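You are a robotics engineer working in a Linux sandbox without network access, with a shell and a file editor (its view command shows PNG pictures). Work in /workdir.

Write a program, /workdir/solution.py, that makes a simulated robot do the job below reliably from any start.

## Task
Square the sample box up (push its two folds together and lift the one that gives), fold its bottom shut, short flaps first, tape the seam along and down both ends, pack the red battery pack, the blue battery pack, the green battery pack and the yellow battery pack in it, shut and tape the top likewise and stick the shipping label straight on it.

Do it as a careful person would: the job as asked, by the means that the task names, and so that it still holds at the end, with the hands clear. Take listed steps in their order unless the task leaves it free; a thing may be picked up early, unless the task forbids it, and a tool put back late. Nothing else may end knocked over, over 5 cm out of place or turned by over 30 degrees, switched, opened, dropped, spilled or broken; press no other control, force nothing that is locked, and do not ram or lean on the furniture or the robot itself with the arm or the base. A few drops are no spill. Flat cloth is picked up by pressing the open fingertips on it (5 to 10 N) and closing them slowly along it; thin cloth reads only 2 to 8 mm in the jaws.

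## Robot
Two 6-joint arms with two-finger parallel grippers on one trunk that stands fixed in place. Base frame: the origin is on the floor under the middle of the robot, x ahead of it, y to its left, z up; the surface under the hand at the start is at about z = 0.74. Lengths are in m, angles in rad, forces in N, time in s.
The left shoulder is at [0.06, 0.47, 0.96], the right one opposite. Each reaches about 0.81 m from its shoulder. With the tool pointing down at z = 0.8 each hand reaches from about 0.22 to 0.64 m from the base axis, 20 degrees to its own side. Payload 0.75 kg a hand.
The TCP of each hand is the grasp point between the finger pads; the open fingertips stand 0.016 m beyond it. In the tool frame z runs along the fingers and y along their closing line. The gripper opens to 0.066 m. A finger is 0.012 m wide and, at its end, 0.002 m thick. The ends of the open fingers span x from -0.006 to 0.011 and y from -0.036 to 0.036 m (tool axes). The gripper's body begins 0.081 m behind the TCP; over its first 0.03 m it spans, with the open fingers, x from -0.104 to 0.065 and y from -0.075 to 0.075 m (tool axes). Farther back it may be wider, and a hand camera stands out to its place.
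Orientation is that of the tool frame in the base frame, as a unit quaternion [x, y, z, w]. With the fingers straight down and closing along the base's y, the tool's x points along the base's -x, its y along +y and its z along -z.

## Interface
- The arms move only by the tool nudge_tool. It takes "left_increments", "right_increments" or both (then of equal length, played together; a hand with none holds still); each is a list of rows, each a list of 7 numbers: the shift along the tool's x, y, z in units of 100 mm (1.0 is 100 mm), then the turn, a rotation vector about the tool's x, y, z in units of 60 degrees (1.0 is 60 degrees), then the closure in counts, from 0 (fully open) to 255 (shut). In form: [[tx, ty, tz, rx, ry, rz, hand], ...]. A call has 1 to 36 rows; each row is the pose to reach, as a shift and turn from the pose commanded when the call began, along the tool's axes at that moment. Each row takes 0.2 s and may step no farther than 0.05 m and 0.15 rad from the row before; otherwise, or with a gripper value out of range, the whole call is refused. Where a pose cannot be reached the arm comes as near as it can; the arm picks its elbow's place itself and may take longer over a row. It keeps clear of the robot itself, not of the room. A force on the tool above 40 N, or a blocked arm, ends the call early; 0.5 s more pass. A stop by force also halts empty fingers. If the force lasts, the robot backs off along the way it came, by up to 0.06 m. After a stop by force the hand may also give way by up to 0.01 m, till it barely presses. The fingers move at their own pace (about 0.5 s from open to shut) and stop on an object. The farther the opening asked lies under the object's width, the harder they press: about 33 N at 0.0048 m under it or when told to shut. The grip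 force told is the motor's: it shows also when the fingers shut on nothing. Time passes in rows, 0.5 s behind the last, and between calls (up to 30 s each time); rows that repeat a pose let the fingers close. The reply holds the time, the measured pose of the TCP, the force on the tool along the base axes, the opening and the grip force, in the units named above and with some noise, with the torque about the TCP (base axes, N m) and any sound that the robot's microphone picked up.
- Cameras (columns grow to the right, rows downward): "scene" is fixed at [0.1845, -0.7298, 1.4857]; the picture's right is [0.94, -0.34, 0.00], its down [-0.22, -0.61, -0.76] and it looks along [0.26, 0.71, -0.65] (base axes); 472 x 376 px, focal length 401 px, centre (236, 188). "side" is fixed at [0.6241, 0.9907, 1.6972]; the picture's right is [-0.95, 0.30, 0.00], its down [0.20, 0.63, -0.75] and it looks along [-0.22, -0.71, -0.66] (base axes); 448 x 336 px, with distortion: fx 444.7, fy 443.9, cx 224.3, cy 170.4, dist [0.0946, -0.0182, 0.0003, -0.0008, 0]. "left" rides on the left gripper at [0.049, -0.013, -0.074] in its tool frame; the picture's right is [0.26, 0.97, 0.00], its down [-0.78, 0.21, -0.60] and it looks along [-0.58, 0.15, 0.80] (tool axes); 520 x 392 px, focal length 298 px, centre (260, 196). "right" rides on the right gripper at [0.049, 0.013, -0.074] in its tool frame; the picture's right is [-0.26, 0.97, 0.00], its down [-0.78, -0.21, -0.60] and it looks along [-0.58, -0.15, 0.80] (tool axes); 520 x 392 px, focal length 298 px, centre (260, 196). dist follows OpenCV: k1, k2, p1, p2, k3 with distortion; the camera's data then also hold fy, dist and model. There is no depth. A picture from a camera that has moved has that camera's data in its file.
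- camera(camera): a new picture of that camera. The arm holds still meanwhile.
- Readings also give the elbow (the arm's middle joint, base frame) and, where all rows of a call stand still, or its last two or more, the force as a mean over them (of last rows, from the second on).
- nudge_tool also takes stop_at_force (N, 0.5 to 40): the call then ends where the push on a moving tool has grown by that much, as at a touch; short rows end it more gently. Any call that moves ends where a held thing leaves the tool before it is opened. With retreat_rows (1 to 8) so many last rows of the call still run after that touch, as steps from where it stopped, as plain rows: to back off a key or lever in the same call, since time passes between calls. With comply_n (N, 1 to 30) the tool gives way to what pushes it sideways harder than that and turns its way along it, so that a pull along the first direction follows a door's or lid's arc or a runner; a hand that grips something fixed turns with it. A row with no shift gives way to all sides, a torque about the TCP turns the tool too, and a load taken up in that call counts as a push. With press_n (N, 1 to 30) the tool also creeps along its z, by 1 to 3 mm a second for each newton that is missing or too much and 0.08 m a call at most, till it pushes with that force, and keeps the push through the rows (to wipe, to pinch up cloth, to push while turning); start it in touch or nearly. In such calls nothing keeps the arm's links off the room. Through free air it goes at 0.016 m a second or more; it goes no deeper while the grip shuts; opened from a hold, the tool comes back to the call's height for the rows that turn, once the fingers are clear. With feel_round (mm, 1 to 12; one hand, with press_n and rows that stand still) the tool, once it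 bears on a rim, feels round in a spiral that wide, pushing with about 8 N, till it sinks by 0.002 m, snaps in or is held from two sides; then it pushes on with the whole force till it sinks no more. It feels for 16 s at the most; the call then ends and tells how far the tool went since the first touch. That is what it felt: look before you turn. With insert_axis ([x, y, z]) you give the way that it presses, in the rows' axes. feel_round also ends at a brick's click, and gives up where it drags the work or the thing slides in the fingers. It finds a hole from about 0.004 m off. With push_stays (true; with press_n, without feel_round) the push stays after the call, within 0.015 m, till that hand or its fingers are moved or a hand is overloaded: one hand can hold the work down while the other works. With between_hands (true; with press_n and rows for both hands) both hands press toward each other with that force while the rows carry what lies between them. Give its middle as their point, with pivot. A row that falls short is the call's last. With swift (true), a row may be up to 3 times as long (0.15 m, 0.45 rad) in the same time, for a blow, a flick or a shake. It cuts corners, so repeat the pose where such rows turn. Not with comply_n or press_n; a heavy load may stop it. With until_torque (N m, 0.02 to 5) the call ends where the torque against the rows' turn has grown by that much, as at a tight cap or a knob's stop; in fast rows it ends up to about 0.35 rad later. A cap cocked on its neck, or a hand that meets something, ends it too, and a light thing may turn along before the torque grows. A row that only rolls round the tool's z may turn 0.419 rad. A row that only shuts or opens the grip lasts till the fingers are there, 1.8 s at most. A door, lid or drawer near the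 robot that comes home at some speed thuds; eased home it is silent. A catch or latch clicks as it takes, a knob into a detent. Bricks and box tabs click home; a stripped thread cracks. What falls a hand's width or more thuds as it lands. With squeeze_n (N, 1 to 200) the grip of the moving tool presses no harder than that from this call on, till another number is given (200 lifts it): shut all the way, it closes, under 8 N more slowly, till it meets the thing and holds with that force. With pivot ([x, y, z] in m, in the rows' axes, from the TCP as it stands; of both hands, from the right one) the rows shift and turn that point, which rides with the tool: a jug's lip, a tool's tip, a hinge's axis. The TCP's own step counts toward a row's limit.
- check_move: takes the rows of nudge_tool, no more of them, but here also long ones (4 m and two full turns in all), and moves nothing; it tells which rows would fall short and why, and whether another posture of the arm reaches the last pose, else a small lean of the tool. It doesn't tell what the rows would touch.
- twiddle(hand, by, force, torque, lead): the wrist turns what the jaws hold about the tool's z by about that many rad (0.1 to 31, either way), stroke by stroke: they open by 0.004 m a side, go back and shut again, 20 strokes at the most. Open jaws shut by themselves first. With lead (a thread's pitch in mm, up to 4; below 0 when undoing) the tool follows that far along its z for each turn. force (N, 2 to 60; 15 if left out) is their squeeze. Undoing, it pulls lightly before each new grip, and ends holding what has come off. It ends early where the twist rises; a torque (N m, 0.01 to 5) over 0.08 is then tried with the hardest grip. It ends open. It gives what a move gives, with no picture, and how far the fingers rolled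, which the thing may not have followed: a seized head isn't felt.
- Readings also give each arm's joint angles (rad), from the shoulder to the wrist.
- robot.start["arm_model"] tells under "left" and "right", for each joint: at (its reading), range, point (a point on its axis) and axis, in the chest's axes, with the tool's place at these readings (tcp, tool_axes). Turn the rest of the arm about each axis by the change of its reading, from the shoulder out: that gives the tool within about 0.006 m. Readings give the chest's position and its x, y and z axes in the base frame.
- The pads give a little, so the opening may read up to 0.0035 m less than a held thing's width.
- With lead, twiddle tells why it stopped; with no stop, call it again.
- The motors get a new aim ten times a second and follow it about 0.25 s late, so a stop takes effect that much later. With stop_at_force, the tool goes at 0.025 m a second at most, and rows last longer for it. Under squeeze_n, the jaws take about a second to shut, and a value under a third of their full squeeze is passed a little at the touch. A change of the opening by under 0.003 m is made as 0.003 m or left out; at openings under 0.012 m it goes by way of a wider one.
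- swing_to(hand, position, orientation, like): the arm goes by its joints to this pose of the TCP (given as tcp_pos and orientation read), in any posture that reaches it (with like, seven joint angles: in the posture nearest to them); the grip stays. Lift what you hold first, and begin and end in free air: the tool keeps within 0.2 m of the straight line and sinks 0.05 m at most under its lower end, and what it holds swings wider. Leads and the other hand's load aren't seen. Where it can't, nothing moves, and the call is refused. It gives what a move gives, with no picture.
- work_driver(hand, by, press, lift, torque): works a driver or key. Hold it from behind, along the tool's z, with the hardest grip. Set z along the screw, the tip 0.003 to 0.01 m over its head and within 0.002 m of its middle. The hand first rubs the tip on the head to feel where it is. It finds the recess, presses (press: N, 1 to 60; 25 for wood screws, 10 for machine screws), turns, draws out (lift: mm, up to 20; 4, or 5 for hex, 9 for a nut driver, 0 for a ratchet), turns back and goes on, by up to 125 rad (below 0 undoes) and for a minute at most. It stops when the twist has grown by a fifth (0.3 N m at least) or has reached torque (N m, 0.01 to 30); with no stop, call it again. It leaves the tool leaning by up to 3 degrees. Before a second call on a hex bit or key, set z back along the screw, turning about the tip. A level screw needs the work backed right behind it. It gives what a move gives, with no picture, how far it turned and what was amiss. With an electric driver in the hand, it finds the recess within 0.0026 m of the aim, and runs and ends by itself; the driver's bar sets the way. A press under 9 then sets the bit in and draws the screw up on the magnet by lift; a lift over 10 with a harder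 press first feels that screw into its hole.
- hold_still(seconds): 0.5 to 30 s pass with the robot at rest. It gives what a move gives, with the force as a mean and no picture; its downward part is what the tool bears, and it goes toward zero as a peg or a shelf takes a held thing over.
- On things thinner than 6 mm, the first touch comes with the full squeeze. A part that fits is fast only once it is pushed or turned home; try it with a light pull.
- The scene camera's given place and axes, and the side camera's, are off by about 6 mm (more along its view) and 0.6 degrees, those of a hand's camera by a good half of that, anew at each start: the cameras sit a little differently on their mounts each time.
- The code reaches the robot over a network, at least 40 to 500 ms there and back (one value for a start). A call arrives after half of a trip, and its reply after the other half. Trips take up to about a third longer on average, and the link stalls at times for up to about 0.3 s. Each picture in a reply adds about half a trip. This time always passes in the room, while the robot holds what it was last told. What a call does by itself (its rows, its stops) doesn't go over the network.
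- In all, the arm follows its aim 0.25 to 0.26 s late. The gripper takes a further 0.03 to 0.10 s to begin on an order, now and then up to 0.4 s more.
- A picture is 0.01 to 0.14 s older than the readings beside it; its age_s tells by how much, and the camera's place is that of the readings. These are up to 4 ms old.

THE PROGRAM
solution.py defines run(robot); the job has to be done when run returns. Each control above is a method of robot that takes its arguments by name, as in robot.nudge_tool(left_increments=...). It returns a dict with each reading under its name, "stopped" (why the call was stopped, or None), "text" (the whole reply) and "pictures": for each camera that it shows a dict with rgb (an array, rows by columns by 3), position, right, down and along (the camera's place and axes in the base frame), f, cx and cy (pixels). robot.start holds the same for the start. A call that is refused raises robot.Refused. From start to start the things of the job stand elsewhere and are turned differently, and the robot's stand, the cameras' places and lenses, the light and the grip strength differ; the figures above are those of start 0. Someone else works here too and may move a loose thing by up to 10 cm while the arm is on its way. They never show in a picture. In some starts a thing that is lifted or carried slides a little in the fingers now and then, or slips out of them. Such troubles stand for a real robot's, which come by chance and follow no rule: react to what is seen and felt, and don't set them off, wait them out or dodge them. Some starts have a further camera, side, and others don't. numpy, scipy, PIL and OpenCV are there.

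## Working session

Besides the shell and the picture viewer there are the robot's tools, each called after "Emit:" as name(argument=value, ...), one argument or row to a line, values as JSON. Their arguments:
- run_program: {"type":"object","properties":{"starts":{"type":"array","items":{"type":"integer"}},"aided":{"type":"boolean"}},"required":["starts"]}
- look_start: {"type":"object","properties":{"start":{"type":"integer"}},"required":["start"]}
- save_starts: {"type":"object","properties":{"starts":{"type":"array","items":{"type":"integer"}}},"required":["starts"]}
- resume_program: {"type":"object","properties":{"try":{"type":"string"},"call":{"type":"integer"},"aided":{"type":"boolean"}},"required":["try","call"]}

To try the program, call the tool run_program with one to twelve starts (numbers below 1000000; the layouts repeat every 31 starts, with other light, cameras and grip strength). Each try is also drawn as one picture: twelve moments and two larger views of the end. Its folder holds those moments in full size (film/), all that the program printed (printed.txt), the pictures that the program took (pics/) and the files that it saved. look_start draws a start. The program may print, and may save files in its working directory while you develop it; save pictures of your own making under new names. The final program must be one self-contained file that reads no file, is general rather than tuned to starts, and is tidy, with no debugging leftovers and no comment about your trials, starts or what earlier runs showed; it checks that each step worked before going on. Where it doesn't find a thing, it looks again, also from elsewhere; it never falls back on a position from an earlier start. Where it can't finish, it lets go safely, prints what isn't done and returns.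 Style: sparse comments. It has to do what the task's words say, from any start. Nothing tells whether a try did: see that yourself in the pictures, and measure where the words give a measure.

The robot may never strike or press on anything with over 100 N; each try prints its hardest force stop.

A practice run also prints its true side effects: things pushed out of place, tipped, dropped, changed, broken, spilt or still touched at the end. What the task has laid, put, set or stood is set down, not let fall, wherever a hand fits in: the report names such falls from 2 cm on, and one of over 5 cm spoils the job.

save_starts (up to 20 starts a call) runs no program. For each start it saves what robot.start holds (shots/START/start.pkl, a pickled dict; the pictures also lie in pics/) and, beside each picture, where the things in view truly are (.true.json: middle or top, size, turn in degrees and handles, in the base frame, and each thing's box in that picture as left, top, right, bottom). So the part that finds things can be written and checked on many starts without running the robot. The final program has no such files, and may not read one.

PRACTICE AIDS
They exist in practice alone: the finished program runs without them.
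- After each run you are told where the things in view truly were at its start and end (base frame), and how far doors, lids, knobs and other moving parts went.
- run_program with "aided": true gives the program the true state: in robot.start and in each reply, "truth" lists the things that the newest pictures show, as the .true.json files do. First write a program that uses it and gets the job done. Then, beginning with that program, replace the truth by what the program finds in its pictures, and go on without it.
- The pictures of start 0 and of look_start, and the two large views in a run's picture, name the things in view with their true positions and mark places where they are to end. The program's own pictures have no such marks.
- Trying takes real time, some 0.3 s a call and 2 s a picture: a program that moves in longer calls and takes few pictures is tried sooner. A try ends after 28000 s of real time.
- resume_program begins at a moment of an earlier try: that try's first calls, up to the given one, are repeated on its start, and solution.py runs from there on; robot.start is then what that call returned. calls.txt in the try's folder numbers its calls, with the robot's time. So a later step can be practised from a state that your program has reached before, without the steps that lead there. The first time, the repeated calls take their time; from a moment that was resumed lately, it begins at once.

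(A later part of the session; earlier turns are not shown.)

```bash
cd /workdir; ls; wc -l p/*.py; cat mk.sh; cat p/a_kin.py
```

```text
__pycache__
an.py
ba.py
ba2.py
ba3.py
ba4.py
cal_0.pkl
cal_8.pkl
crop.py
dry.py
dryall.sh
ed.py
fr.py
last.sh
lay.py
mk.sh
off.py
p
pics
runs
shots
solution.py
src
start0
t0.py
t1.py
t10.py
t11.py
t12.py
t13.py
t14.py
t15.py
t16.py
t17.py
t18.py
t19.py
t2.py
t20.py
t21.py
t22.py
t23.py
t24.py
t25.py
t26.py
t3.py
t4.py
t5.py
t6.py
t7.py
t8.py
t9.py
tab.py
tools.py
v
   231 p/a_kin.py
   224 p/b_rig.py
   392 p/c_see.py
   126 p/d_cal.py
    35 p/dense.py
   146 p/dev.py
   864 p/e_job.py
    32 p/x1.py
  2050 total
#!/bin/sh
# usage: mk.sh "python statement that sets CFG"
cd /workdir/p; cat [a-h]_*.py dev.py > ../solution.py; echo "$1" >> ../solution.py; python3 -m py_compile ../solution.py
"""Erects a flat sample box, tapes its bottom, packs four battery packs, tapes its top and labels it."""
from itertools import combinations, product

import cv2
import numpy as np
from scipy.optimize import least_squares, minimize
from scipy.spatial.transform import Rotation as Rot

HANDS = ('left', 'right')
SIDE = {'left': 1, 'right': -1}
OTHER = {'left': 'right', 'right': 'left'}
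TABLE = 0.74
OPEN, SHUT = 0, 255
X, Y, Z = np.eye(3)
TIP = np.array([0.003, 0, 0.016])
rad = np.radians


class Trouble(Exception):
    pass


class Stopped(Trouble):
    pass


# ---------------------------------------------------------------- geometry

def unit(v):
    v = np.asarray(v, float)
    return v / np.linalg.norm(v, axis=-1, keepdims=True)


def turn(axis, angle):
    if np.ndim(angle):
        return Rot.from_rotvec(np.outer(angle, axis)).as_matrix()
    return cv2.Rodrigues(np.asarray(axis, float) * angle)[0]


def rotvec(R):
    return Rot.from_matrix(R).as_rotvec()


def pose(p, R=None):
    T = np.eye(4)
    T[:3, 3] = p
    if R is not None:
        T[:3, :3] = R
    return T


def inv(T):
    return pose(-T[:3, :3].T @ T[:3, 3], T[:3, :3].T)


def apply(T, p):
    return np.asarray(p, float) @ T[:3, :3].T + T[:3, 3]


def shift(T, v):
    return pose(T[:3, 3] + v, T[:3, :3])


def about(p, R):
    return pose(p - R @ p, R)


def frame(z, y):
    z = unit(z)
    y = unit(np.asarray(y, float) - z * np.dot(y, z))
    return np.column_stack([np.cross(y, z), y, z])


def tip(p, z, y, at=TIP):
    """The tool pose that puts the fingertips at p."""
    R = frame(z, y)
    return pose(np.asarray(p) - R @ at, R)


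def lean(way, degrees):
    return unit(way) * np.sin(rad(degrees)) - Z * np.cos(rad(degrees))


def flat(x, y, yaw, z=TABLE):
    return pose([x, y, z], turn(Z, yaw))


def plan(T):
    return np.array([T[0, 3], T[1, 3], np.arctan2(T[1, 0], T[0, 0])])


def blend(A, B, t):
    w = rotvec(A[:3, :3].T @ B[:3, :3])
    return pose(A[:3, 3] * (1 - t) + B[:3, 3] * t, A[:3, :3] @ turn(w, t))


def gap(A, B):
    return np.array([np.linalg.norm(A[:3, 3] - B[:3, 3]), np.linalg.norm(rotvec(A[:3, :3].T @ B[:3, :3]))])


def wrap(a, period=2 * np.pi):
    return (a + period / 2) % period - period / 2


def outside(block, points):
    """Signed distance of points from a block, given as its pose and half sizes."""
    d = np.abs(apply(inv(block[0]), points)) - block[1]
    return np.linalg.norm(np.maximum(d, 0), axis=-1) + np.minimum(d.max(-1), 0)


def camera_pose(picture):
    return pose(picture['position'], frame(picture['along'], picture['down']))


FLIP = pose([0, 0, 0], turn(Z, np.pi))


# ---------------------------------------------------------------- arms

class Arm:
    """Waist, shoulder, elbow and a spherical wrist, with joint offsets, base error and the camera's place."""
    UPPER, CRANK, FORE, HAND = 0.30594, 0.1974, 0.30, 0.1998
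    LOW = np.array([-3.054, -1.815, 0.32, -3.054, -1.832, -3.054])
    HIGH = np.array([3.054, 1.2217, 3.106, 3.054, 2.199, 3.054])
    STIFFNESS = np.array([72.0, 330, 220, 60, 65, 15])
    SAG = np.array([0, 0.0235, 0.025, 0.094, 0.07, 0])
    DRAG = np.array([0.0045, 0.0018, 0.006, 0.003, 0.0025, 0.005])
    LOADED_DRAG = np.array([0, 0.015, 0.007, 0.02, 0, 0])
    FINGER = np.array([[0.003, 0.002, 0.009, 0.007], [0.003, 0.007, -0.016, 0.015], [0.003, 0.012, -0.046, 0.022]])
    BODY = np.array([[0, -0.055, -0.087, 0.023], [0, 0.055, -0.087, 0.023], [0, 0, -0.095, 0.035],
                     [0.046, 0, -0.092, 0.025], [-0.05, 0, -0.11, 0.024], [-0.083, 0, -0.115, 0.023],
                     [0, 0, -0.14, 0.04], [0, 0, -0.2, 0.045]])

    def __init__(self, hand):
        self.sign = -SIDE[hand]
        self.base = np.array([0.06, 0.47 * SIDE[hand], 0.96])
        self.offsets, self.mount, self.eye = np.zeros(6), np.eye(4), np.eye(4)
        self.point, self.free = TIP, 1
        self.carry()

    def carry(self, balls=(), weight=0.0, centre=TIP):
        self.cargo, self.weight, self.centre = np.reshape(balls, (-1, 4)), weight, centre

    def frames(self, q):
        q, s = q.T, self.sign
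        R1 = turn(Z, s * q[0])
        elbow = self.base + (R1 @ turn(Y, q[1] + self.CRANK))[..., 2] * self.UPPER
        R3 = R1 @ turn(Y, q[1] + q[2])
        R4 = R3 @ turn(Z, s * q[3])
        return elbow, elbow + R3[..., 2] * self.FORE, R1, R3, R4, R4 @ turn(Y, q[4]) @ turn(Z, s * q[5])

    def fk(self, q):
        _, wrist, *_, R = self.frames(q)
        return pose(wrist + R[:, 2] * self.HAND, R)

    def joints(self, q):
        elbow, wrist, R1, R3, R4, R6 = self.frames(q)
        s = self.sign
        return (np.array([self.base, self.base, elbow, wrist, wrist, wrist]),
                np.array([s * Z, R1[:, 1], R1[:, 1], s * R3[:, 2], R4[:, 1], s * R6[:, 2]]))

    def levers(self, q, point):
        """How a point on the tool moves with each joint."""
        points, axes = self.joints(q)
        return np.cross(axes, apply(self.fk(q), point) - points)

    def ik(self, T):
        s = self.sign
        w = T[:3, 3] - T[:3, 2] * self.HAND - self.base
        d = np.linalg.norm(w)
        if not 0.05 < d < self.UPPER + self.FORE - 1e-4:
            return []
        a = np.arccos((d * d + self.UPPER ** 2 - self.FORE ** 2) / (2 * d * self.UPPER))
        b = np.arccos((d * d + self.FORE ** 2 - self.UPPER ** 2) / (2 * d * self.FORE))
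        yaw, slope = np.arctan2(w[1], w[0]), np.arctan2(np.hypot(w[0], w[1]), w[2])
        shoulder = slope - a - self.CRANK
        M = (turn(Z, yaw) @ turn(Y, slope + b)).T @ T[:3, :3]
        bend = np.arccos(np.clip(M[2, 2], -1, 1))
        return [np.array([s * yaw, shoulder, slope + b - shoulder, s * np.arctan2(k * M[1, 2], k * M[0, 2]),
                          k * bend, s * np.arctan2(k * M[2, 1], -k * M[2, 0])]) for k in (1, -1)]

    @staticmethod
    def nearest(postures, near):
        found = [near + wrap(q - near) for q in postures]
        return min(found, key=lambda q: np.abs(q - near).sum(), default=None)

    def tool(self, q):
        return self.mount @ self.fk(q + self.offsets)

    def postures(self, T):
        return [wrap(q - self.offsets) for q in self.ik(inv(self.mount) @ T)]

    def margin(self, q):
        return min((q - self.LOW).min(), (self.HIGH - q).min())

    def track(self, q, poses):
        """The postures that lead from q through the poses, or None."""
        out = []
        for T in poses:
            q = self.nearest(self.postures(T), q)
            if q is None or self.margin(q) < 0:
                return None
            out.append(q)
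        return np.array(out)

    def moved(self, q, by):
        """The posture with the fingertips moved and the wrist's joints left as they are."""
        q = q.copy()
        goal = apply(self.tool(q), TIP) + by
        for _ in range(6):
            q[:3] += np.linalg.solve(self.levers(q + self.offsets, TIP)[:3].T, goal - apply(self.tool(q), TIP))
        return q

    def lead(self, q, heading, force):
        """How far the command must lie ahead of the soft joints, for weight, friction and a force to be exerted."""
        points, axes = self.joints(q)
        weight = self.levers(q, -0.11 * Z)[:, 2]
        for mass, k in ((0.6, 2), (0.4, 3)):
            weight[:k] += mass * np.cross(axes, points[k] - points)[:k, 2]
        torque = self.levers(q, self.point) @ force + self.levers(q, self.centre)[:, 2] * self.weight
        return weight * self.SAG + heading * (self.DRAG + np.abs(weight) * self.LOADED_DRAG) + torque / self.STIFFNESS

    def balls(self, Q, width, fingers=True):
        """Centres and radii of balls that cover the arm and its load, for each posture."""
        elbow, wrist, *_, R = self.frames(np.atleast_2d(Q) + self.offsets)
        finger = self.FINGER + [0, width / 2, 0, 0]
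        hand = np.vstack([finger, finger * [1, -1, 1, 1], self.cargo, self.BODY]) if fingers else self.BODY
        t = np.linspace(0, 0.8, 5)[:, None]
        centres = np.concatenate([wrist[:, None] + (hand[:, :3] + Z * self.HAND) @ R.transpose(0, 2, 1),
                                  elbow[:, None] + (wrist - elbow)[:, None] * t], 1)
        return apply(self.mount, centres), np.r_[hand[:, 3], np.full(5, 0.042)]
```

```bash
cd /workdir; cat p/b_rig.py
```

```text
class Rig:
    """Both arms, commanded in calibrated base coordinates, with a force that the fingertips are to exert."""

    def __init__(self, robot):
        self.robot = robot
        self.arm = {h: Arm(h) for h in HANDS}
        self.q, self.width = {}, {}
        self.take(robot.start)
        self.sent, self.goal, self.trim, self.heading, self.push = {}, {}, {}, {}, {}
        self.grip = {h: OPEN for h in HANDS}
        self.blocks = {'platform': [(pose([0, 0, 0.433]), [0.17, 0.6, 0.4])],
                       'back row': [(pose([0.98, 0, 0.74]), [0.3, 1.0, 0.09]), (pose([1.03, 0, 0.74]), [0.3, 1.0, 0.3])]}
        self.lens = {}
        for h, arm in self.arm.items():
            self.lens[h] = arm.eye = inv(arm.fk(self.q[h])) @ camera_pose(robot.start['pictures'][h])
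        self.floor = 0.86
        self.random = np.random.default_rng(0)
        self.restart()

    def restart(self):
        for h in HANDS:
            self.sent[h], self.goal[h] = self.q[h], self.q[h]
            self.trim[h], self.heading[h], self.push[h] = np.zeros(6), np.zeros(6), np.zeros(3)

    def take(self, reply):
        self.last = reply
        for h, arm in self.arm.items():
            rough = np.delete(reply[h + '_joint angles'], 2)
            T = pose(reply[h + '_tcp_pos'], Rot.from_quat(reply[h + '_orientation']).as_matrix())
            q = arm.nearest(arm.ik(T), rough)
            self.q[h] = q if q is not None and np.abs(q - rough).max() < 0.01 else rough
            self.width[h] = reply[h + '_width']

    def now(self, h):
        return self.arm[h].tool(self.q[h])

    def aim(self, h):
        return self.arm[h].tool(self.goal[h])

    def miss(self, h):
        point = self.arm[h].point
        return apply(self.now(h), point) - apply(self.aim(h), point)

    def force(self, h):
        return np.array(self.last[h + '_wrist_force'])

    def play(self, tracks, grips=None, pushes=None, **options):
        """Runs joint tracks of equal length."""
        count = len(next(iter(tracks.values())))
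        for first in range(0, count, 36):
            rows = {}
            for h, track in tracks.items():
                arm = self.arm[h]
                back = inv(arm.fk(self.sent[h]))
                rows[h + '_increments'] = []
                self.grip[h] = (grips or {}).get(h, self.grip[h])
                for k in range(first, min(count, first + 36)):
                    self.heading[h] = np.clip(self.heading[h] + (track[k] - self.goal[h]) / 0.006, -1, 1)
                    self.goal[h] = track[k]
                    if pushes:
                        self.push[h] = pushes[h][k]
                    self.sent[h] = track[k] + self.trim[h] + arm.lead(track[k], self.heading[h], self.push[h])
                    D = back @ arm.fk(self.sent[h])
                    row = np.r_[D[:3, 3] * 10, rotvec(D[:3, :3]) * 3 / np.pi, self.grip[h]]
                    rows[h + '_increments'].append(row.tolist())
            self.take(self.robot.nudge_tool(**rows, **options))
            if self.last['stopped']:
                for h in tracks:
                    self.sent[h] = self.goal[h] = self.q[h]
                    self.trim[h], self.push[h] = np.zeros(6), np.zeros(3)
                raise Stopped(self.last['stopped'])

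    def follow(self, paths, step=0.02, swing=0.08, rest=0, grips=None, **options):
        """Moves in straight lines through stations, each a pose or a (pose, force); both hands keep in step."""
        legs = {h: [(self.aim(h), self.push[h])] + [S if isinstance(S, tuple) else (S, np.zeros(3))
                                                    for S in (P if isinstance(P, list) else [P])]
                for h, P in paths.items()}
        poses, pushes = {h: [] for h in legs}, {h: [] for h in legs}
        for k in range(1, len(next(iter(legs.values())))):
            sizes = [(*gap(P[k - 1][0], P[k][0]), np.linalg.norm(P[k][1] - P[k - 1][1])) for P in legs.values()]
            n = max(1, int(np.ceil((np.array(sizes) / [step, swing, 3.0]).max() - 1e-6)))
            for (h, P), t in product(legs.items(), np.arange(1, n + 1) / n):
                poses[h].append(blend(P[k - 1][0], P[k][0], t))
                pushes[h].append(P[k - 1][1] * (1 - t) + P[k][1] * t)
        tracks = {h: self.arm[h].track(self.goal[h], P + P[-1:] * rest) for h, P in poses.items()}
        for h, track in tracks.items():
            if track is None:
                raise Trouble('the %s hand cannot reach %s' % (h, poses[h][-1][:3, 3].round(2)))
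        self.play(tracks, grips, {h: F + F[-1:] * rest for h, F in pushes.items()}, **options)

    def sweep(self, h, *postures, grip=None, step=0.035):
        """Moves along straight lines in joint space."""
        arm, track = self.arm[h], [self.goal[h]]
        for q in postures:
            fine = np.linspace(track[-1], q, 9)
            sizes = [gap(arm.fk(a), arm.fk(b)) / [step, step * 3.3] for a, b in zip(fine, fine[1:])]
            n = max(1, int(np.ceil(8 * max(np.max(sizes), np.abs(fine[1] - fine[0]).max() / 0.16))))
            track += list(np.linspace(track[-1], q, n + 1)[1:])
        self.trim[h], self.push[h] = self.trim[h] * 0.5, np.zeros(3)
        self.play({h: track[1:]}, None if grip is None else {h: grip})

    def settle(self, *hands, tries=3, near=0.0012):
        """Trims the command until the readings agree with the goal."""
        for _ in range(tries):
            off = [h for h in hands if (gap(self.now(h), self.aim(h)) > [near, near * 10]).any()]
            if not off:
                break
            for h in off:
                self.trim[h] = np.clip(self.trim[h] + 0.8 * (self.goal[h] - self.q[h]), -0.06, 0.06)
            self.play({h: [self.goal[h]] for h in off})

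    def steer(self, h, free):
        """Trims away the error of the working point, except along the way in which it presses."""
        arm, e = self.arm[h], -self.miss(h)
        w = rotvec(self.aim(h)[:3, :3] @ self.now(h)[:3, :3].T)
        q = self.goal[h] + arm.offsets
        J = np.vstack([arm.levers(q, arm.point).T, 0.15 * arm.joints(q)[1].T])
        step = np.linalg.solve(J.T @ J + 1e-4 * np.eye(6), J.T @ np.r_[e - free * (e @ free), w * 0.15])
        self.trim[h] = np.clip(self.trim[h] + 0.7 * step, -0.06, 0.06)

    def jaws(self, h, count):
        self.play({h: [self.goal[h]] * 2}, {h: count})

    def room(self, h, Q, floor=None, fingers=True, skip=()):
        """The least distance from things and from the other arm, for each posture."""
        centres, radii = self.arm[h].balls(Q, self.width[h], fingers)
        d = centres[..., 2] - (self.floor if floor is None else floor)
        for name, blocks in self.blocks.items():
            for block in blocks * (name not in skip):
                d = np.minimum(d, outside(block, centres))
        if OTHER[h] not in skip:
            others, sizes = self.arm[OTHER[h]].balls(self.goal[OTHER[h]], self.width[OTHER[h]])
            d = np.minimum(d, (np.linalg.norm(centres[:, :, None] - others[0], axis=-1) - sizes).min(-1) - 0.005)
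        return (d - radii).min(1)

    def route(self, h, q):
        """The shortest clear way found through a few random postures."""
        arm, start = self.arm[h], self.goal[h]
        ends = self.room(h, [start, q])

        def clear(way):
            Q = np.vstack([np.linspace(a, b, int(np.abs(b - a).max() / 0.04) + 2) for a, b in zip(way, way[1:])])
            need = np.min([end - 0.002 + 0.06 * np.abs(Q - e).max(1) for end, e in zip(ends, (start, q))], 0)
            return (self.room(h, Q) >= np.minimum(need, 0.025)).all()

        def between(t, spread):
            noise = self.random.normal(size=6) * [0.5, 0.5, 0.5, 1, 1, 0.7] - [0.4, 0.5, 0, 0, 0, 0]
            return np.clip(start + (q - start) * t + noise * spread, arm.LOW + 0.05, arm.HIGH - 0.05)

        if clear([start, q]):
            return [q]
        for spread in (0.3, 0.6, 1.0, 1.5):
            ways = [[start, between(self.random.random(), spread), q] for _ in range(120)]
            ways += [[start, between(0.1, spread), between(0.9, spread), q] for _ in range(240)]
            for way in sorted(ways, key=lambda w: np.linalg.norm(np.diff(w, axis=0), axis=1).sum()):
                if self.room(h, way[1:-1]).min() > 0.015 and clear(way):
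                    return way[1:]
        raise Trouble('there is no clear way for the %s hand' % h)

    def go(self, h, q, grip=None, step=0.035):
        """Moves through free air."""
        self.sweep(h, *self.route(h, q), grip=grip, step=step)
        if np.abs(self.q[h] - q).max() > 0.3:
            T = self.arm[h].fk(q)
            self.take(self.robot.swing_to(hand=h, position=T[:3, 3].tolist(), like=np.insert(q, 2, 0).tolist(),
                                          orientation=Rot.from_matrix(T[:3, :3]).as_quat().tolist()))
            self.sent[h] = self.goal[h] = q

    def choose(self, h, paths, costs=None, skip=()):
        """Of several paths, each starting in free air: the index of the easiest, its first posture and its cost."""
        arm, found = self.arm[h], []
        for k, path in enumerate(paths):
            for q in arm.postures(path[0]):
                Q = arm.track(q, path)
                if Q is None:
                    continue
                air = self.room(h, Q[0], skip=[name for name in skip if name in HANDS])[0]
                body = self.room(h, Q, TABLE + 0.01, False, skip).min()
                cost = np.abs(q - self.goal[h]) @ [0.2, 0.2, 0.2, 0.3, 0.2, 0.15] + 0.3 * np.abs(Q[:, 3]).max()
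                cost += 10 * max(0, 0.25 - arm.margin(Q)) + 5 * max(0, 0.35 - np.abs(Q[:, 4]).min())
                cost += 200 * max(0, 0.012 - min(air, body)) + 0.3 * np.abs(np.diff(Q[:, 3], prepend=q[3])).max()
                if min(air, body) > -0.004:
                    found.append((k, q, cost + (0 if costs is None else costs[k])))
        if not found:
            raise Trouble('the %s hand cannot get to its work' % h)
        return min(found, key=lambda e: e[2])

    def enter(self, h, paths, grip=None, costs=None, skip=()):
        k, q, _ = self.choose(h, paths, costs, skip)
        self.go(h, q, grip)
        return k

    def park(self, h):
        self.go(h, np.array([0.35, -0.35, 1.75, 0, 1.65, 0.35]), OPEN)

    def shoot(self, h):
        """A picture with the fingers and the other arm masked out, and the posture that it was taken in."""
        arm, other = self.arm[h], OTHER[h]
        self.play({h: [self.goal[h]] * 3})
        picture = self.robot.camera(camera=h)['pictures'][h]
        q = arm.nearest(arm.ik(camera_pose(picture) @ inv(self.lens[h])), self.q[h])
        q = self.q[h] if q is None or np.abs(q - self.q[h]).max() > 0.05 else q
        view = View(picture, arm.tool(q) @ arm.eye)
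        if self.grip[h] == OPEN:
            view.free *= arm.free
        centres, radii = self.arm[other].balls(self.q[other], self.width[other])
        depths = apply(inv(view.place), centres[0])[:, 2]
        for uv, radius, depth in zip(view.project(centres[0]), radii, depths):
            if depth > 0.05:
                cv2.circle(view.free, tuple(map(int, uv)), int((radius + 0.01) / depth * view.f), 0, -1)
        return view, q

    def look(self, h, target, way=None, far=0.28):
        """A view of the target from a place that is easy to reach, if possible along the given way."""
        arm, paths, costs = self.arm[h], [], []
        sight = arm.eye[:3, :3] @ unit([0, -0.15, 1])
        for heading, pitch, more in product(np.arange(18) * np.pi / 9, (-20, -5, 10), (0, 0.06)):
            R = turn(Z, heading) @ frame(lean(X, pitch), Y)
            paths.append([pose(target - R @ (sight * (far + more) + arm.eye[:3, 3]), R)])
            costs.append(3 * more + (0.01 * pitch if way is None else 3 * np.linalg.norm(R @ sight - unit(way))))
        self.enter(h, paths, OPEN, costs)
        return self.shoot(h)[0]
```

```bash
cd /workdir; cat p/c_see.py
```

```text
# ---------------------------------------------------------------- pictures

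def sample(image, uv):
    shape = uv.shape[:-1]
    uv = uv.reshape(-1, 2).astype(np.float32)
    grid = np.pad(uv, ((0, -len(uv) % 512 or 512), (0, 0))).reshape(-1, 512, 2)
    values = cv2.remap(image, grid, None, cv2.INTER_LINEAR, borderValue=0)
    return values.reshape(-1, *image.shape[2:])[:len(uv)].reshape(shape + image.shape[2:])


def strokes(lines, spacing=0.005):
    """Points along straight lines, and their directions."""
    points, ways = [], []
    for a, b in np.asarray(lines, float):
        n = max(2, int(np.linalg.norm(b - a) / spacing))
        points.append(a + np.outer((np.arange(n) + 0.5) / n, b - a))
        ways.append(np.tile(unit(b - a), (n, 1)))
    return np.vstack(points), np.vstack(ways)


class View:
    def __init__(self, picture, place):
        self.picture, self.rgb = picture, np.asarray(picture['rgb'], np.uint8)
        self.f, self.middle = picture['f'], np.array([picture['cx'], picture['cy']]) - 0.5
        self.place = place
        self.free = np.ones(self.rgb.shape[:2], np.float32)
        self.free[[0, -1]] = self.free[:, [0, -1]] = 0
        self.reliefs = {}
        tone = np.log(cv2.GaussianBlur(self.rgb.astype(np.float32), (0, 0), 0.7) + 12)
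        self.tone = tone - 0.45 * tone.mean(2, keepdims=True)

    def project(self, points):
        p = apply(inv(self.place), points)
        return p[..., :2] / np.maximum(p[..., 2:], 0.01) * self.f + self.middle

    def rays(self, uv):
        return unit(np.c_[(uv - self.middle) / self.f, np.ones(len(uv))]) @ self.place[:3, :3].T

    def ground(self, uv, height):
        rays = self.rays(uv)
        return self.place[:3, 3] + rays * ((height - self.place[2, 3]) / np.minimum(rays[:, 2], -1e-3))[:, None]

    def shows(self, points):
        return sample(self.free, self.project(points)) > 0.99

    def relief(self, blur):
        """Edge strength for six directions of the edge's normal."""
        if blur not in self.reliefs:
            dx, dy = (cv2.Sobel(self.tone, -1, *k) / 4 for k in ((1, 0), (0, 1)))
            self.reliefs[blur] = []
            for a in np.arange(6) * np.pi / 6:
                across, along = (np.linalg.norm(dx * np.cos(b) + dy * np.sin(b), axis=2) for b in (a, a + np.pi / 2))
                layer = (np.clip((across - along - 0.02) / 0.1, 0, 1) * self.free).astype(np.float32)
                self.reliefs[blur].append(cv2.GaussianBlur(cv2.dilate(layer, np.ones((blur, blur))), (0, 0), blur / 2))
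        return self.reliefs[blur]

    def support(self, model, x, offsets, blur):
        """How well the edges in the picture bear the model out, for each of several shifts."""
        points, ways = model.lines(x)
        k = np.flatnonzero(model.visible(x, points, self))
        normal = self.normals(points[k], ways[k])[1]
        bins = np.round(np.arctan2(normal[:, 1], normal[:, 0]) * 6 / np.pi).astype(int) % 6
        score = np.zeros(len(offsets))
        for b in set(bins):
            uv = self.project(points[k][bins == b] + offsets[:, None])
            score += (sample(self.relief(blur)[b], uv) - 0.25 * sample(self.free, uv)).sum(1)
        return score

    def normals(self, points, ways):
        uv = self.project(points)
        along = unit(self.project(points + 1e-3 * ways) - uv + 1e-9)
        return uv, along[..., ::-1] * [-1, 1]

    def edges(self, points, ways, reach):
        """For points on lines: the nearest strong edge across the line, the line's normal and the edge's weight."""
        uv, normal = self.normals(points, ways)
        s = np.arange(-reach - 1.5, reach + 1.6, 0.5)
        across = uv[:, None] + normal[:, None] * s[:, None]
        profile = sum(sample(self.tone, across + k * normal[:, None, ::-1] * [1, -1]) for k in (-1.5, 0, 1.5)) / 3
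        slope = np.linalg.norm(profile[:, 4:] - profile[:, :-4], axis=-1)
        slope[sample(self.free, across).min(1) < 0.99] = 0
        left, here, right, s = slope[:, :-2], slope[:, 1:-1], slope[:, 2:], s[3:-3]
        merit = np.sqrt(here) * np.exp(-0.5 * (s / reach) ** 2) * (here > left) * (here >= right)
        k = np.arange(len(uv)), merit.argmax(1)
        fine = 0.25 * (right[k] - left[k]) / np.maximum(2 * here[k] - left[k] - right[k], 1e-6)
        weight = np.clip((here[k] - 0.03) / 0.09, 0, 1) * (merit[k] > 0)
        return uv + normal * (s[k[1]] + np.clip(fine, -0.5, 0.5))[:, None], normal, weight


def snap(views, model, x, spread, reaches=(5, 3, 2, 2)):
    """Fits the parameters of a model to the edges in the views; also gives the share of its lines that were found."""
    guess = x = np.array(x, float)
    for reach in reaches:
        points, ways = model.lines(x)
        found = []
        for view in views:
            k = np.flatnonzero(model.visible(x, points, view) & view.shows(points))
            if len(k):
                found.append((view, k, *view.edges(points[k], ways[k], reach)))
        if sum(len(e[1]) for e in found) < 12:
            return x, 0.0

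        def misses(x):
            points = model.lines(x)[0]
            return np.concatenate([((v.project(points[k]) - uv) * n).sum(1) for v, k, uv, n, _ in found])

        weight = np.concatenate([e[4] for e in found])
        for _ in range(4):
            e = misses(x)
            J = np.column_stack([(misses(x + d) - e) / 0.01 for d in np.diag(spread) * 0.01])
            w = weight / (1 + (e / (0.3 * reach)) ** 2) / reach
            x = x - spread * np.linalg.solve(J.T * w @ J + np.eye(len(x)), J.T * w @ e + (x - guess) / spread)
    return x, float(np.mean(weight * (np.abs(misses(x)) < 1)))


def search(views, model, x, span, twist):
    """Fits a model whose place on the table is known only roughly."""
    x = np.array(x, float)
    step = 0.004 if span < 0.05 else 0.008
    offsets = np.array(list(product(*[np.arange(-span, span + 1e-6, step)] * 2, [0])))
    turns = np.arange(-twist, twist + 1e-6, step * 8)
    score = np.array([sum(v.support(model, x + np.eye(len(x))[2] * a, offsets, 3 if span < 0.05 else 6) for v in views)
                      for a in turns])
    fits = []
    for _ in range(3):
        i, j = np.unravel_index(score.argmax(), score.shape)
        fits.append(snap(views, model, x + np.r_[offsets[j, :2], turns[i], np.zeros(len(x) - 3)], model.spread,
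                         (7, 5, 3, 2, 2)))
        score[np.ix_(np.abs(turns - turns[i]) < 0.07, np.linalg.norm(offsets - offsets[j], axis=1) < 0.009)] = -1e9
    return max(fits, key=lambda fit: fit[1])


def ground_map(height, step):
    x, y = np.meshgrid(np.arange(0.15, 0.8, step), np.arange(-0.85, 0.6, step), indexing='ij')
    return np.stack([x, y, np.full_like(x, height)], -1)


def shade(rgb, name):
    r, g, b = np.moveaxis(np.log(cv2.GaussianBlur(rgb.astype(np.float32), (0, 0), 0.8) + 6), -1, 0)
    rg, gb = r - g, g - b
    brown = (rg > 0.12) & (rg < 0.5) & (gb > 0.12) & (gb < 0.66) & (r > 3.7)
    if name == 'card':
        return brown * np.clip((r - np.median(r[brown]) if brown.any() else 0) * 1.5 + 0.5, 0, 1)
    return {'red': (rg > 0.58) & (gb < 0.3), 'blue': (rg < -0.22) & (gb < -0.24), 'green': (rg < -0.22) & (gb > 0.15),
            'yellow': (gb > 0.85) & (rg < 0.42) & (gb > 2.6 * rg), 'brown': brown,
            'white': (np.abs(rg - 0.03) < 0.12) & (np.abs(gb - 0.06) < 0.14) & (g > 4.95)}[name]


def top_view(views, name, height, step):
    """How much of a shade the views show at each place of a level plane, and whether any of them shows it."""
    grid = ground_map(height, step)
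    total, count = np.zeros((2, *grid.shape[:2]), np.float32)
    for view in views:
        uv = view.project(grid)
        rays = grid - view.place[:3, 3]
        weight = sample(view.free, uv) * (unit(rays)[..., 2] ** 4 * (rays[..., 2] < 0))
        total += weight * sample(shade(view.rgb, name).astype(np.float32), uv)
        count += weight
    return grid, total / np.maximum(count, 1e-6), count > 0.02


def spots(views, model, x, span, step=0.003):
    """The two places near x where the model's shape shows best in its shade."""
    grid, field, seen = top_view(views, model.shade, TABLE + model.height, step)
    field = np.where(seen, field, 0.3 if model.shade == 'card' else 0).astype(np.float32)
    n = int(model.radius / step) + 6
    local = np.stack(np.meshgrid(*[np.arange(-n, n + 1) * step] * 2, indexing='ij'), -1)
    turns, scores, found = x[2] + np.arange(-model.twist, model.twist, 0.07), [], []
    for a in turns:
        inside = model.shape(local @ turn(Z, a)[:2, :2]).astype(np.float32)
        ring = cv2.dilate(inside, np.ones((9, 9))) - inside
        scores.append(cv2.filter2D(field, -1, inside / inside.sum() - ring / ring.sum(), borderType=cv2.BORDER_CONSTANT))
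    score = np.where(np.linalg.norm(grid[..., :2] - x[:2], axis=-1) < span, np.max(scores, 0), -1)
    for _ in range(2):
        k = np.unravel_index(score.argmax(), score.shape)
        found.append(np.r_[grid[k][:2], turns[np.argmax([layer[k] for layer in scores])], x[3:]])
        score[np.linalg.norm(grid - grid[k], axis=-1) < 0.04] = -1
    return found


# ---------------------------------------------------------------- things

def hidden(points, eye, blocks):
    behind = np.zeros(len(points), bool)
    for T, half in blocks:
        p = apply(inv(T), points)
        d = apply(inv(T), eye) - p + 1e-9
        t = (np.multiply.outer([[-1], [1]], np.maximum(np.asarray(half) - 2e-4, 0)) - p) / d
        behind |= t.min(0).max(1).clip(1e-4) < t.max(0).min(1).clip(None, 1)
    return behind


class Solid:
    """A thing made of blocks, outlined by their silhouettes. Parameters: x, y, yaw and an error of height."""
    spread = np.array([0.01, 0.01, 0.1, 0.001])
    shade, enough, rims = None, 0.5, {}

    @classmethod
    def rim(cls, half):
        key = tuple(half)
        if key not in cls.rims:
            rows = []
            for k, s, t in product(range(3), (1, -1), (1, -1)):
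                way, a, b = np.roll(np.eye(3), -k, 0) * [[1], [s], [t]]
                if half[k] > 0.004:
                    points, ways = strokes([[(a + b - way) * half, (a + b + way) * half]], 0.007)
                    rows.append(np.stack([points, ways, ways * 0 + a, ways * 0 + b]))
            cls.rims[key] = np.concatenate(rows, 1)
        return cls.rims[key]

    def outline(self, x):
        parts = [self.rim(half) @ T[:3, :3].T + np.outer([1, 0, 0, 0], T[:3, 3])[:, None] for T, half in self.blocks(x)]
        return np.concatenate(parts, 1)

    def lines(self, x):
        return self.outline(x)[:2]

    def visible(self, x, points, view):
        eye = view.place[:3, 3]
        facing = (self.outline(x)[2:] * (eye - points)).sum(-1) > 0
        return (facing[0] != facing[1]) & ~hidden(points, eye, self.blocks(x))

    def bulk(self, x):
        return self.blocks(x)

    def refine(self, views, x):
        return search(views, self, x, 0.012, 0.065)

    def fit(self, views, x, span):
        """The parameters, and a score up to 1."""
        if span < 0.02:
            return self.refine(views, x)
        guesses = spots(views, self, x, span) if self.shade else [search(views, self, x, min(span, 0.12), 0.4)[0]]
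        return max((self.refine(views, guess) for guess in guesses), key=lambda fit: fit[1])


class Slab(Solid):
    """A level block of one shade whose top is at the given height."""
    twist = np.pi / 2

    def __init__(self, shade, size, height):
        self.shade, self.half, self.height = shade, np.array(size) / 2, height
        self.radius = np.linalg.norm(self.half)

    def shape(self, p):
        return (np.abs(p) < self.half[:2]).all(-1)

    def place(self, x):
        return flat(*x[:3], TABLE + self.height - self.half[2] + x[3])

    def blocks(self, x):
        return [(self.place(x), self.half)]

    def cover(self, views, x):
        """The share of the top that shows the shade."""
        points = apply(self.place(x), np.array(list(product(*[np.linspace(-0.9, 0.9, 9)] * 2, [1]))) * self.half)
        shown = np.concatenate([sample(shade(v.rgb, self.shade).astype(np.float32), v.project(points))[v.shows(points)]
                                for v in views])
        return shown.sum() / max(len(shown), 20)

    def refine(self, views, x):
        x, share = super().refine(views, x)
        return x, share * min(1, self.cover(views, x) / 0.45)


class Pack(Slab):
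    THICK = 0.02

    def __init__(self, colour, height=THICK):
        super().__init__(colour, (0.108, 0.051, self.THICK), height)


class Label(Slab):
    """The label on its feeder, with its near end overhanging."""
    twist = rad(50)

    def __init__(self, height=0.075):
        super().__init__('white', (0.114, 0.076, 0.0005), height)

    def bulk(self, x):
        return self.blocks(x) + [(flat(*x[:3]) @ pose([0.026, 0, 0.0375]), (0.059, 0.06, 0.0375))]


class Carton(Solid):
    """The box on its side, on its end or upright. Further parameters: the skew, and the angles of the flaps at one
    end, inward from straight: the long ones at +y and -y, the short ones at +x and -x."""
    LONG, WIDE, BOARD, FLAP = 0.11, 0.075, 0.0036, 0.075
    RIM, LOW_RIM = 0.0455, 0.0418
    spread = np.array([0.01, 0.01, 0.1, 0.001, 0.03, 0.1, 0.1, 0.1, 0.1])
    enough = 0.4

    def __init__(self, stance, other_end=0):
        self.stance, self.other_end = stance, rad(other_end)

    def place(self, x):
        height, R = {'side': (self.BOARD + self.WIDE * np.cos(x[4]), turn(X, np.pi / 2)),
                     'end': (self.BOARD + self.LONG, turn(Y, -np.pi / 2)),
                     'upright': (self.RIM + (self.BOARD / 2 if self.other_end else self.FLAP), None)}[self.stance]
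        return flat(*x[:3], TABLE + x[3] + height) @ pose([0, 0, 0], R)

    def blocks(self, x):
        B, out, t = self.place(x), [], self.BOARD / 2
        side = np.array([np.sin(x[4]), np.cos(x[4]), 0])
        across = np.cross(side, Z)
        walls = [(k * side * self.WIDE, k * Y, self.LONG, self.RIM) for k in (1, -1)]
        walls += [(k * X * self.LONG, k * across, self.WIDE, self.LOW_RIM) for k in (1, -1)]
        for (middle, normal, half, rim), angle in zip(walls, x[5:]):
            W = B @ pose(middle + normal * t, frame(Z, normal))
            out.append((W, (half, t, rim)))
            for end, a in ((1, angle), (-1, self.other_end)):
                hinge = W @ pose(end * rim * Z, turn(X, end * a))
                out.append((hinge @ pose(end * Z * self.FLAP / 2), (half - 0.002, t, self.FLAP / 2)))
        return out

    def bulk(self, x):
        return self.blocks(x) + [(self.place(x), (self.LONG, self.WIDE * np.cos(x[4]), 0.02))]

    def refine(self, views, x):
        x = super().refine(views, x)[0]
        for k in range(4, 9):
            trials = x + np.outer(np.arange(-12, 13) * (0.025 if k == 4 else 0.07), np.eye(9)[k])
            x = max(trials, key=lambda t: sum(v.support(self, t, np.zeros((1, 3)), 3)[0] for v in views)
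                    - 5 * abs(t[k] - x[k]))
        return snap(views, self, x, self.spread)


class FlatCarton(Carton):
    spread = np.r_[Solid.spread, [0.002] * 5]
    shade, height, radius, twist = 'card', 0.011, 0.23, rad(60)
    REST = 0, rad(88), 0, 0, 0, 0

    def __init__(self):
        super().__init__('side')

    def shape(self, p):
        return (np.abs(p) < [0.185, 0.12]).all(-1)

    def bulk(self, x):
        return [(flat(*x[:3], TABLE + 0.006), (0.187, 0.121, 0.006))]

    def refine(self, views, x):
        return Solid.refine(self, views, x)


class Gun(Solid):
    """The tape gun on its side: the head at +x, the roll on top."""
    ROLL, ROLLER = np.array([0.037, 0.0095, 0.029]), np.array([0.1425, -0.0505, 0.029])
    HANDLE = pose([-0.0893, -0.017, 0.029]), (0.0642, 0.0095, 0.0175)
    CIRCLES = (0.054, 0.053), (0.054, 0.005), (0.037, 0.055)
    BALLS = np.array([[*ROLL, 0.058], [0.12, -0.03, 0.029, 0.04], [-0.09, -0.017, 0.029, 0.022],
                      [-0.135, -0.017, 0.029, 0.022]])
    shade, height, radius, twist = 'red', 0.05, 0.17, np.pi

    def shape(self, p):
        handle = (np.abs(p - self.HANDLE[0][:2, 3]) < self.HANDLE[1][:2]).all(-1)
        return handle | (np.linalg.norm(p - self.ROLL[:2], axis=-1) < 0.037)

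    def place(self, x):
        return flat(*x[:3], TABLE + x[3])

    def blocks(self, x):
        return [(self.place(x) @ self.HANDLE[0], self.HANDLE[1])]

    def bulk(self, x):
        return self.blocks(x) + [(self.place(x) @ pose([0.07, 0, 0.029]), (0.09, 0.066, 0.029))]

    def outline(self, x):
        a = np.arange(60) * np.pi / 30
        out = np.c_[np.cos(a), np.sin(a), 0 * a]
        rings = [np.stack([np.r_[self.ROLL[:2], z] + r * out, np.cross(Z, out), out * (r > 0.05) - Z * (r < 0.05),
                           0 * out + Z * np.sign(z - 0.029)]) for r, z in self.CIRCLES]
        T = self.place(x)
        rings = np.concatenate(rings, 1) @ T[:3, :3].T + np.outer([1, 0, 0, 0], T[:3, 3])[:, None]
        return np.concatenate([super().outline(x), rings], 1)

    def visible(self, x, points, view):
        core = [(self.place(x) @ pose(self.ROLL, turn(Z, a)), (0.0375, 0.0375, 0.024)) for a in (0, 0.52, 1.05)]
        return super().visible(x, points, view) & ~hidden(points, view.place[:3, 3], core)


class HeldGun(Gun):
    """The gun as it may have shifted and turned in the fingers."""
    PINCH = np.array([-0.03, -0.017, 0.0065])
    spread = np.array([0.004, 0.0005, 0.003, 0.01, 0.06, 0.01])

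    def __init__(self, expected):
        self.expected = expected

    def place(self, x):
        return self.expected @ shift(about(self.PINCH + [-0.007, 0, 0.015], turn(x[3:], 1)), x[:3])
```

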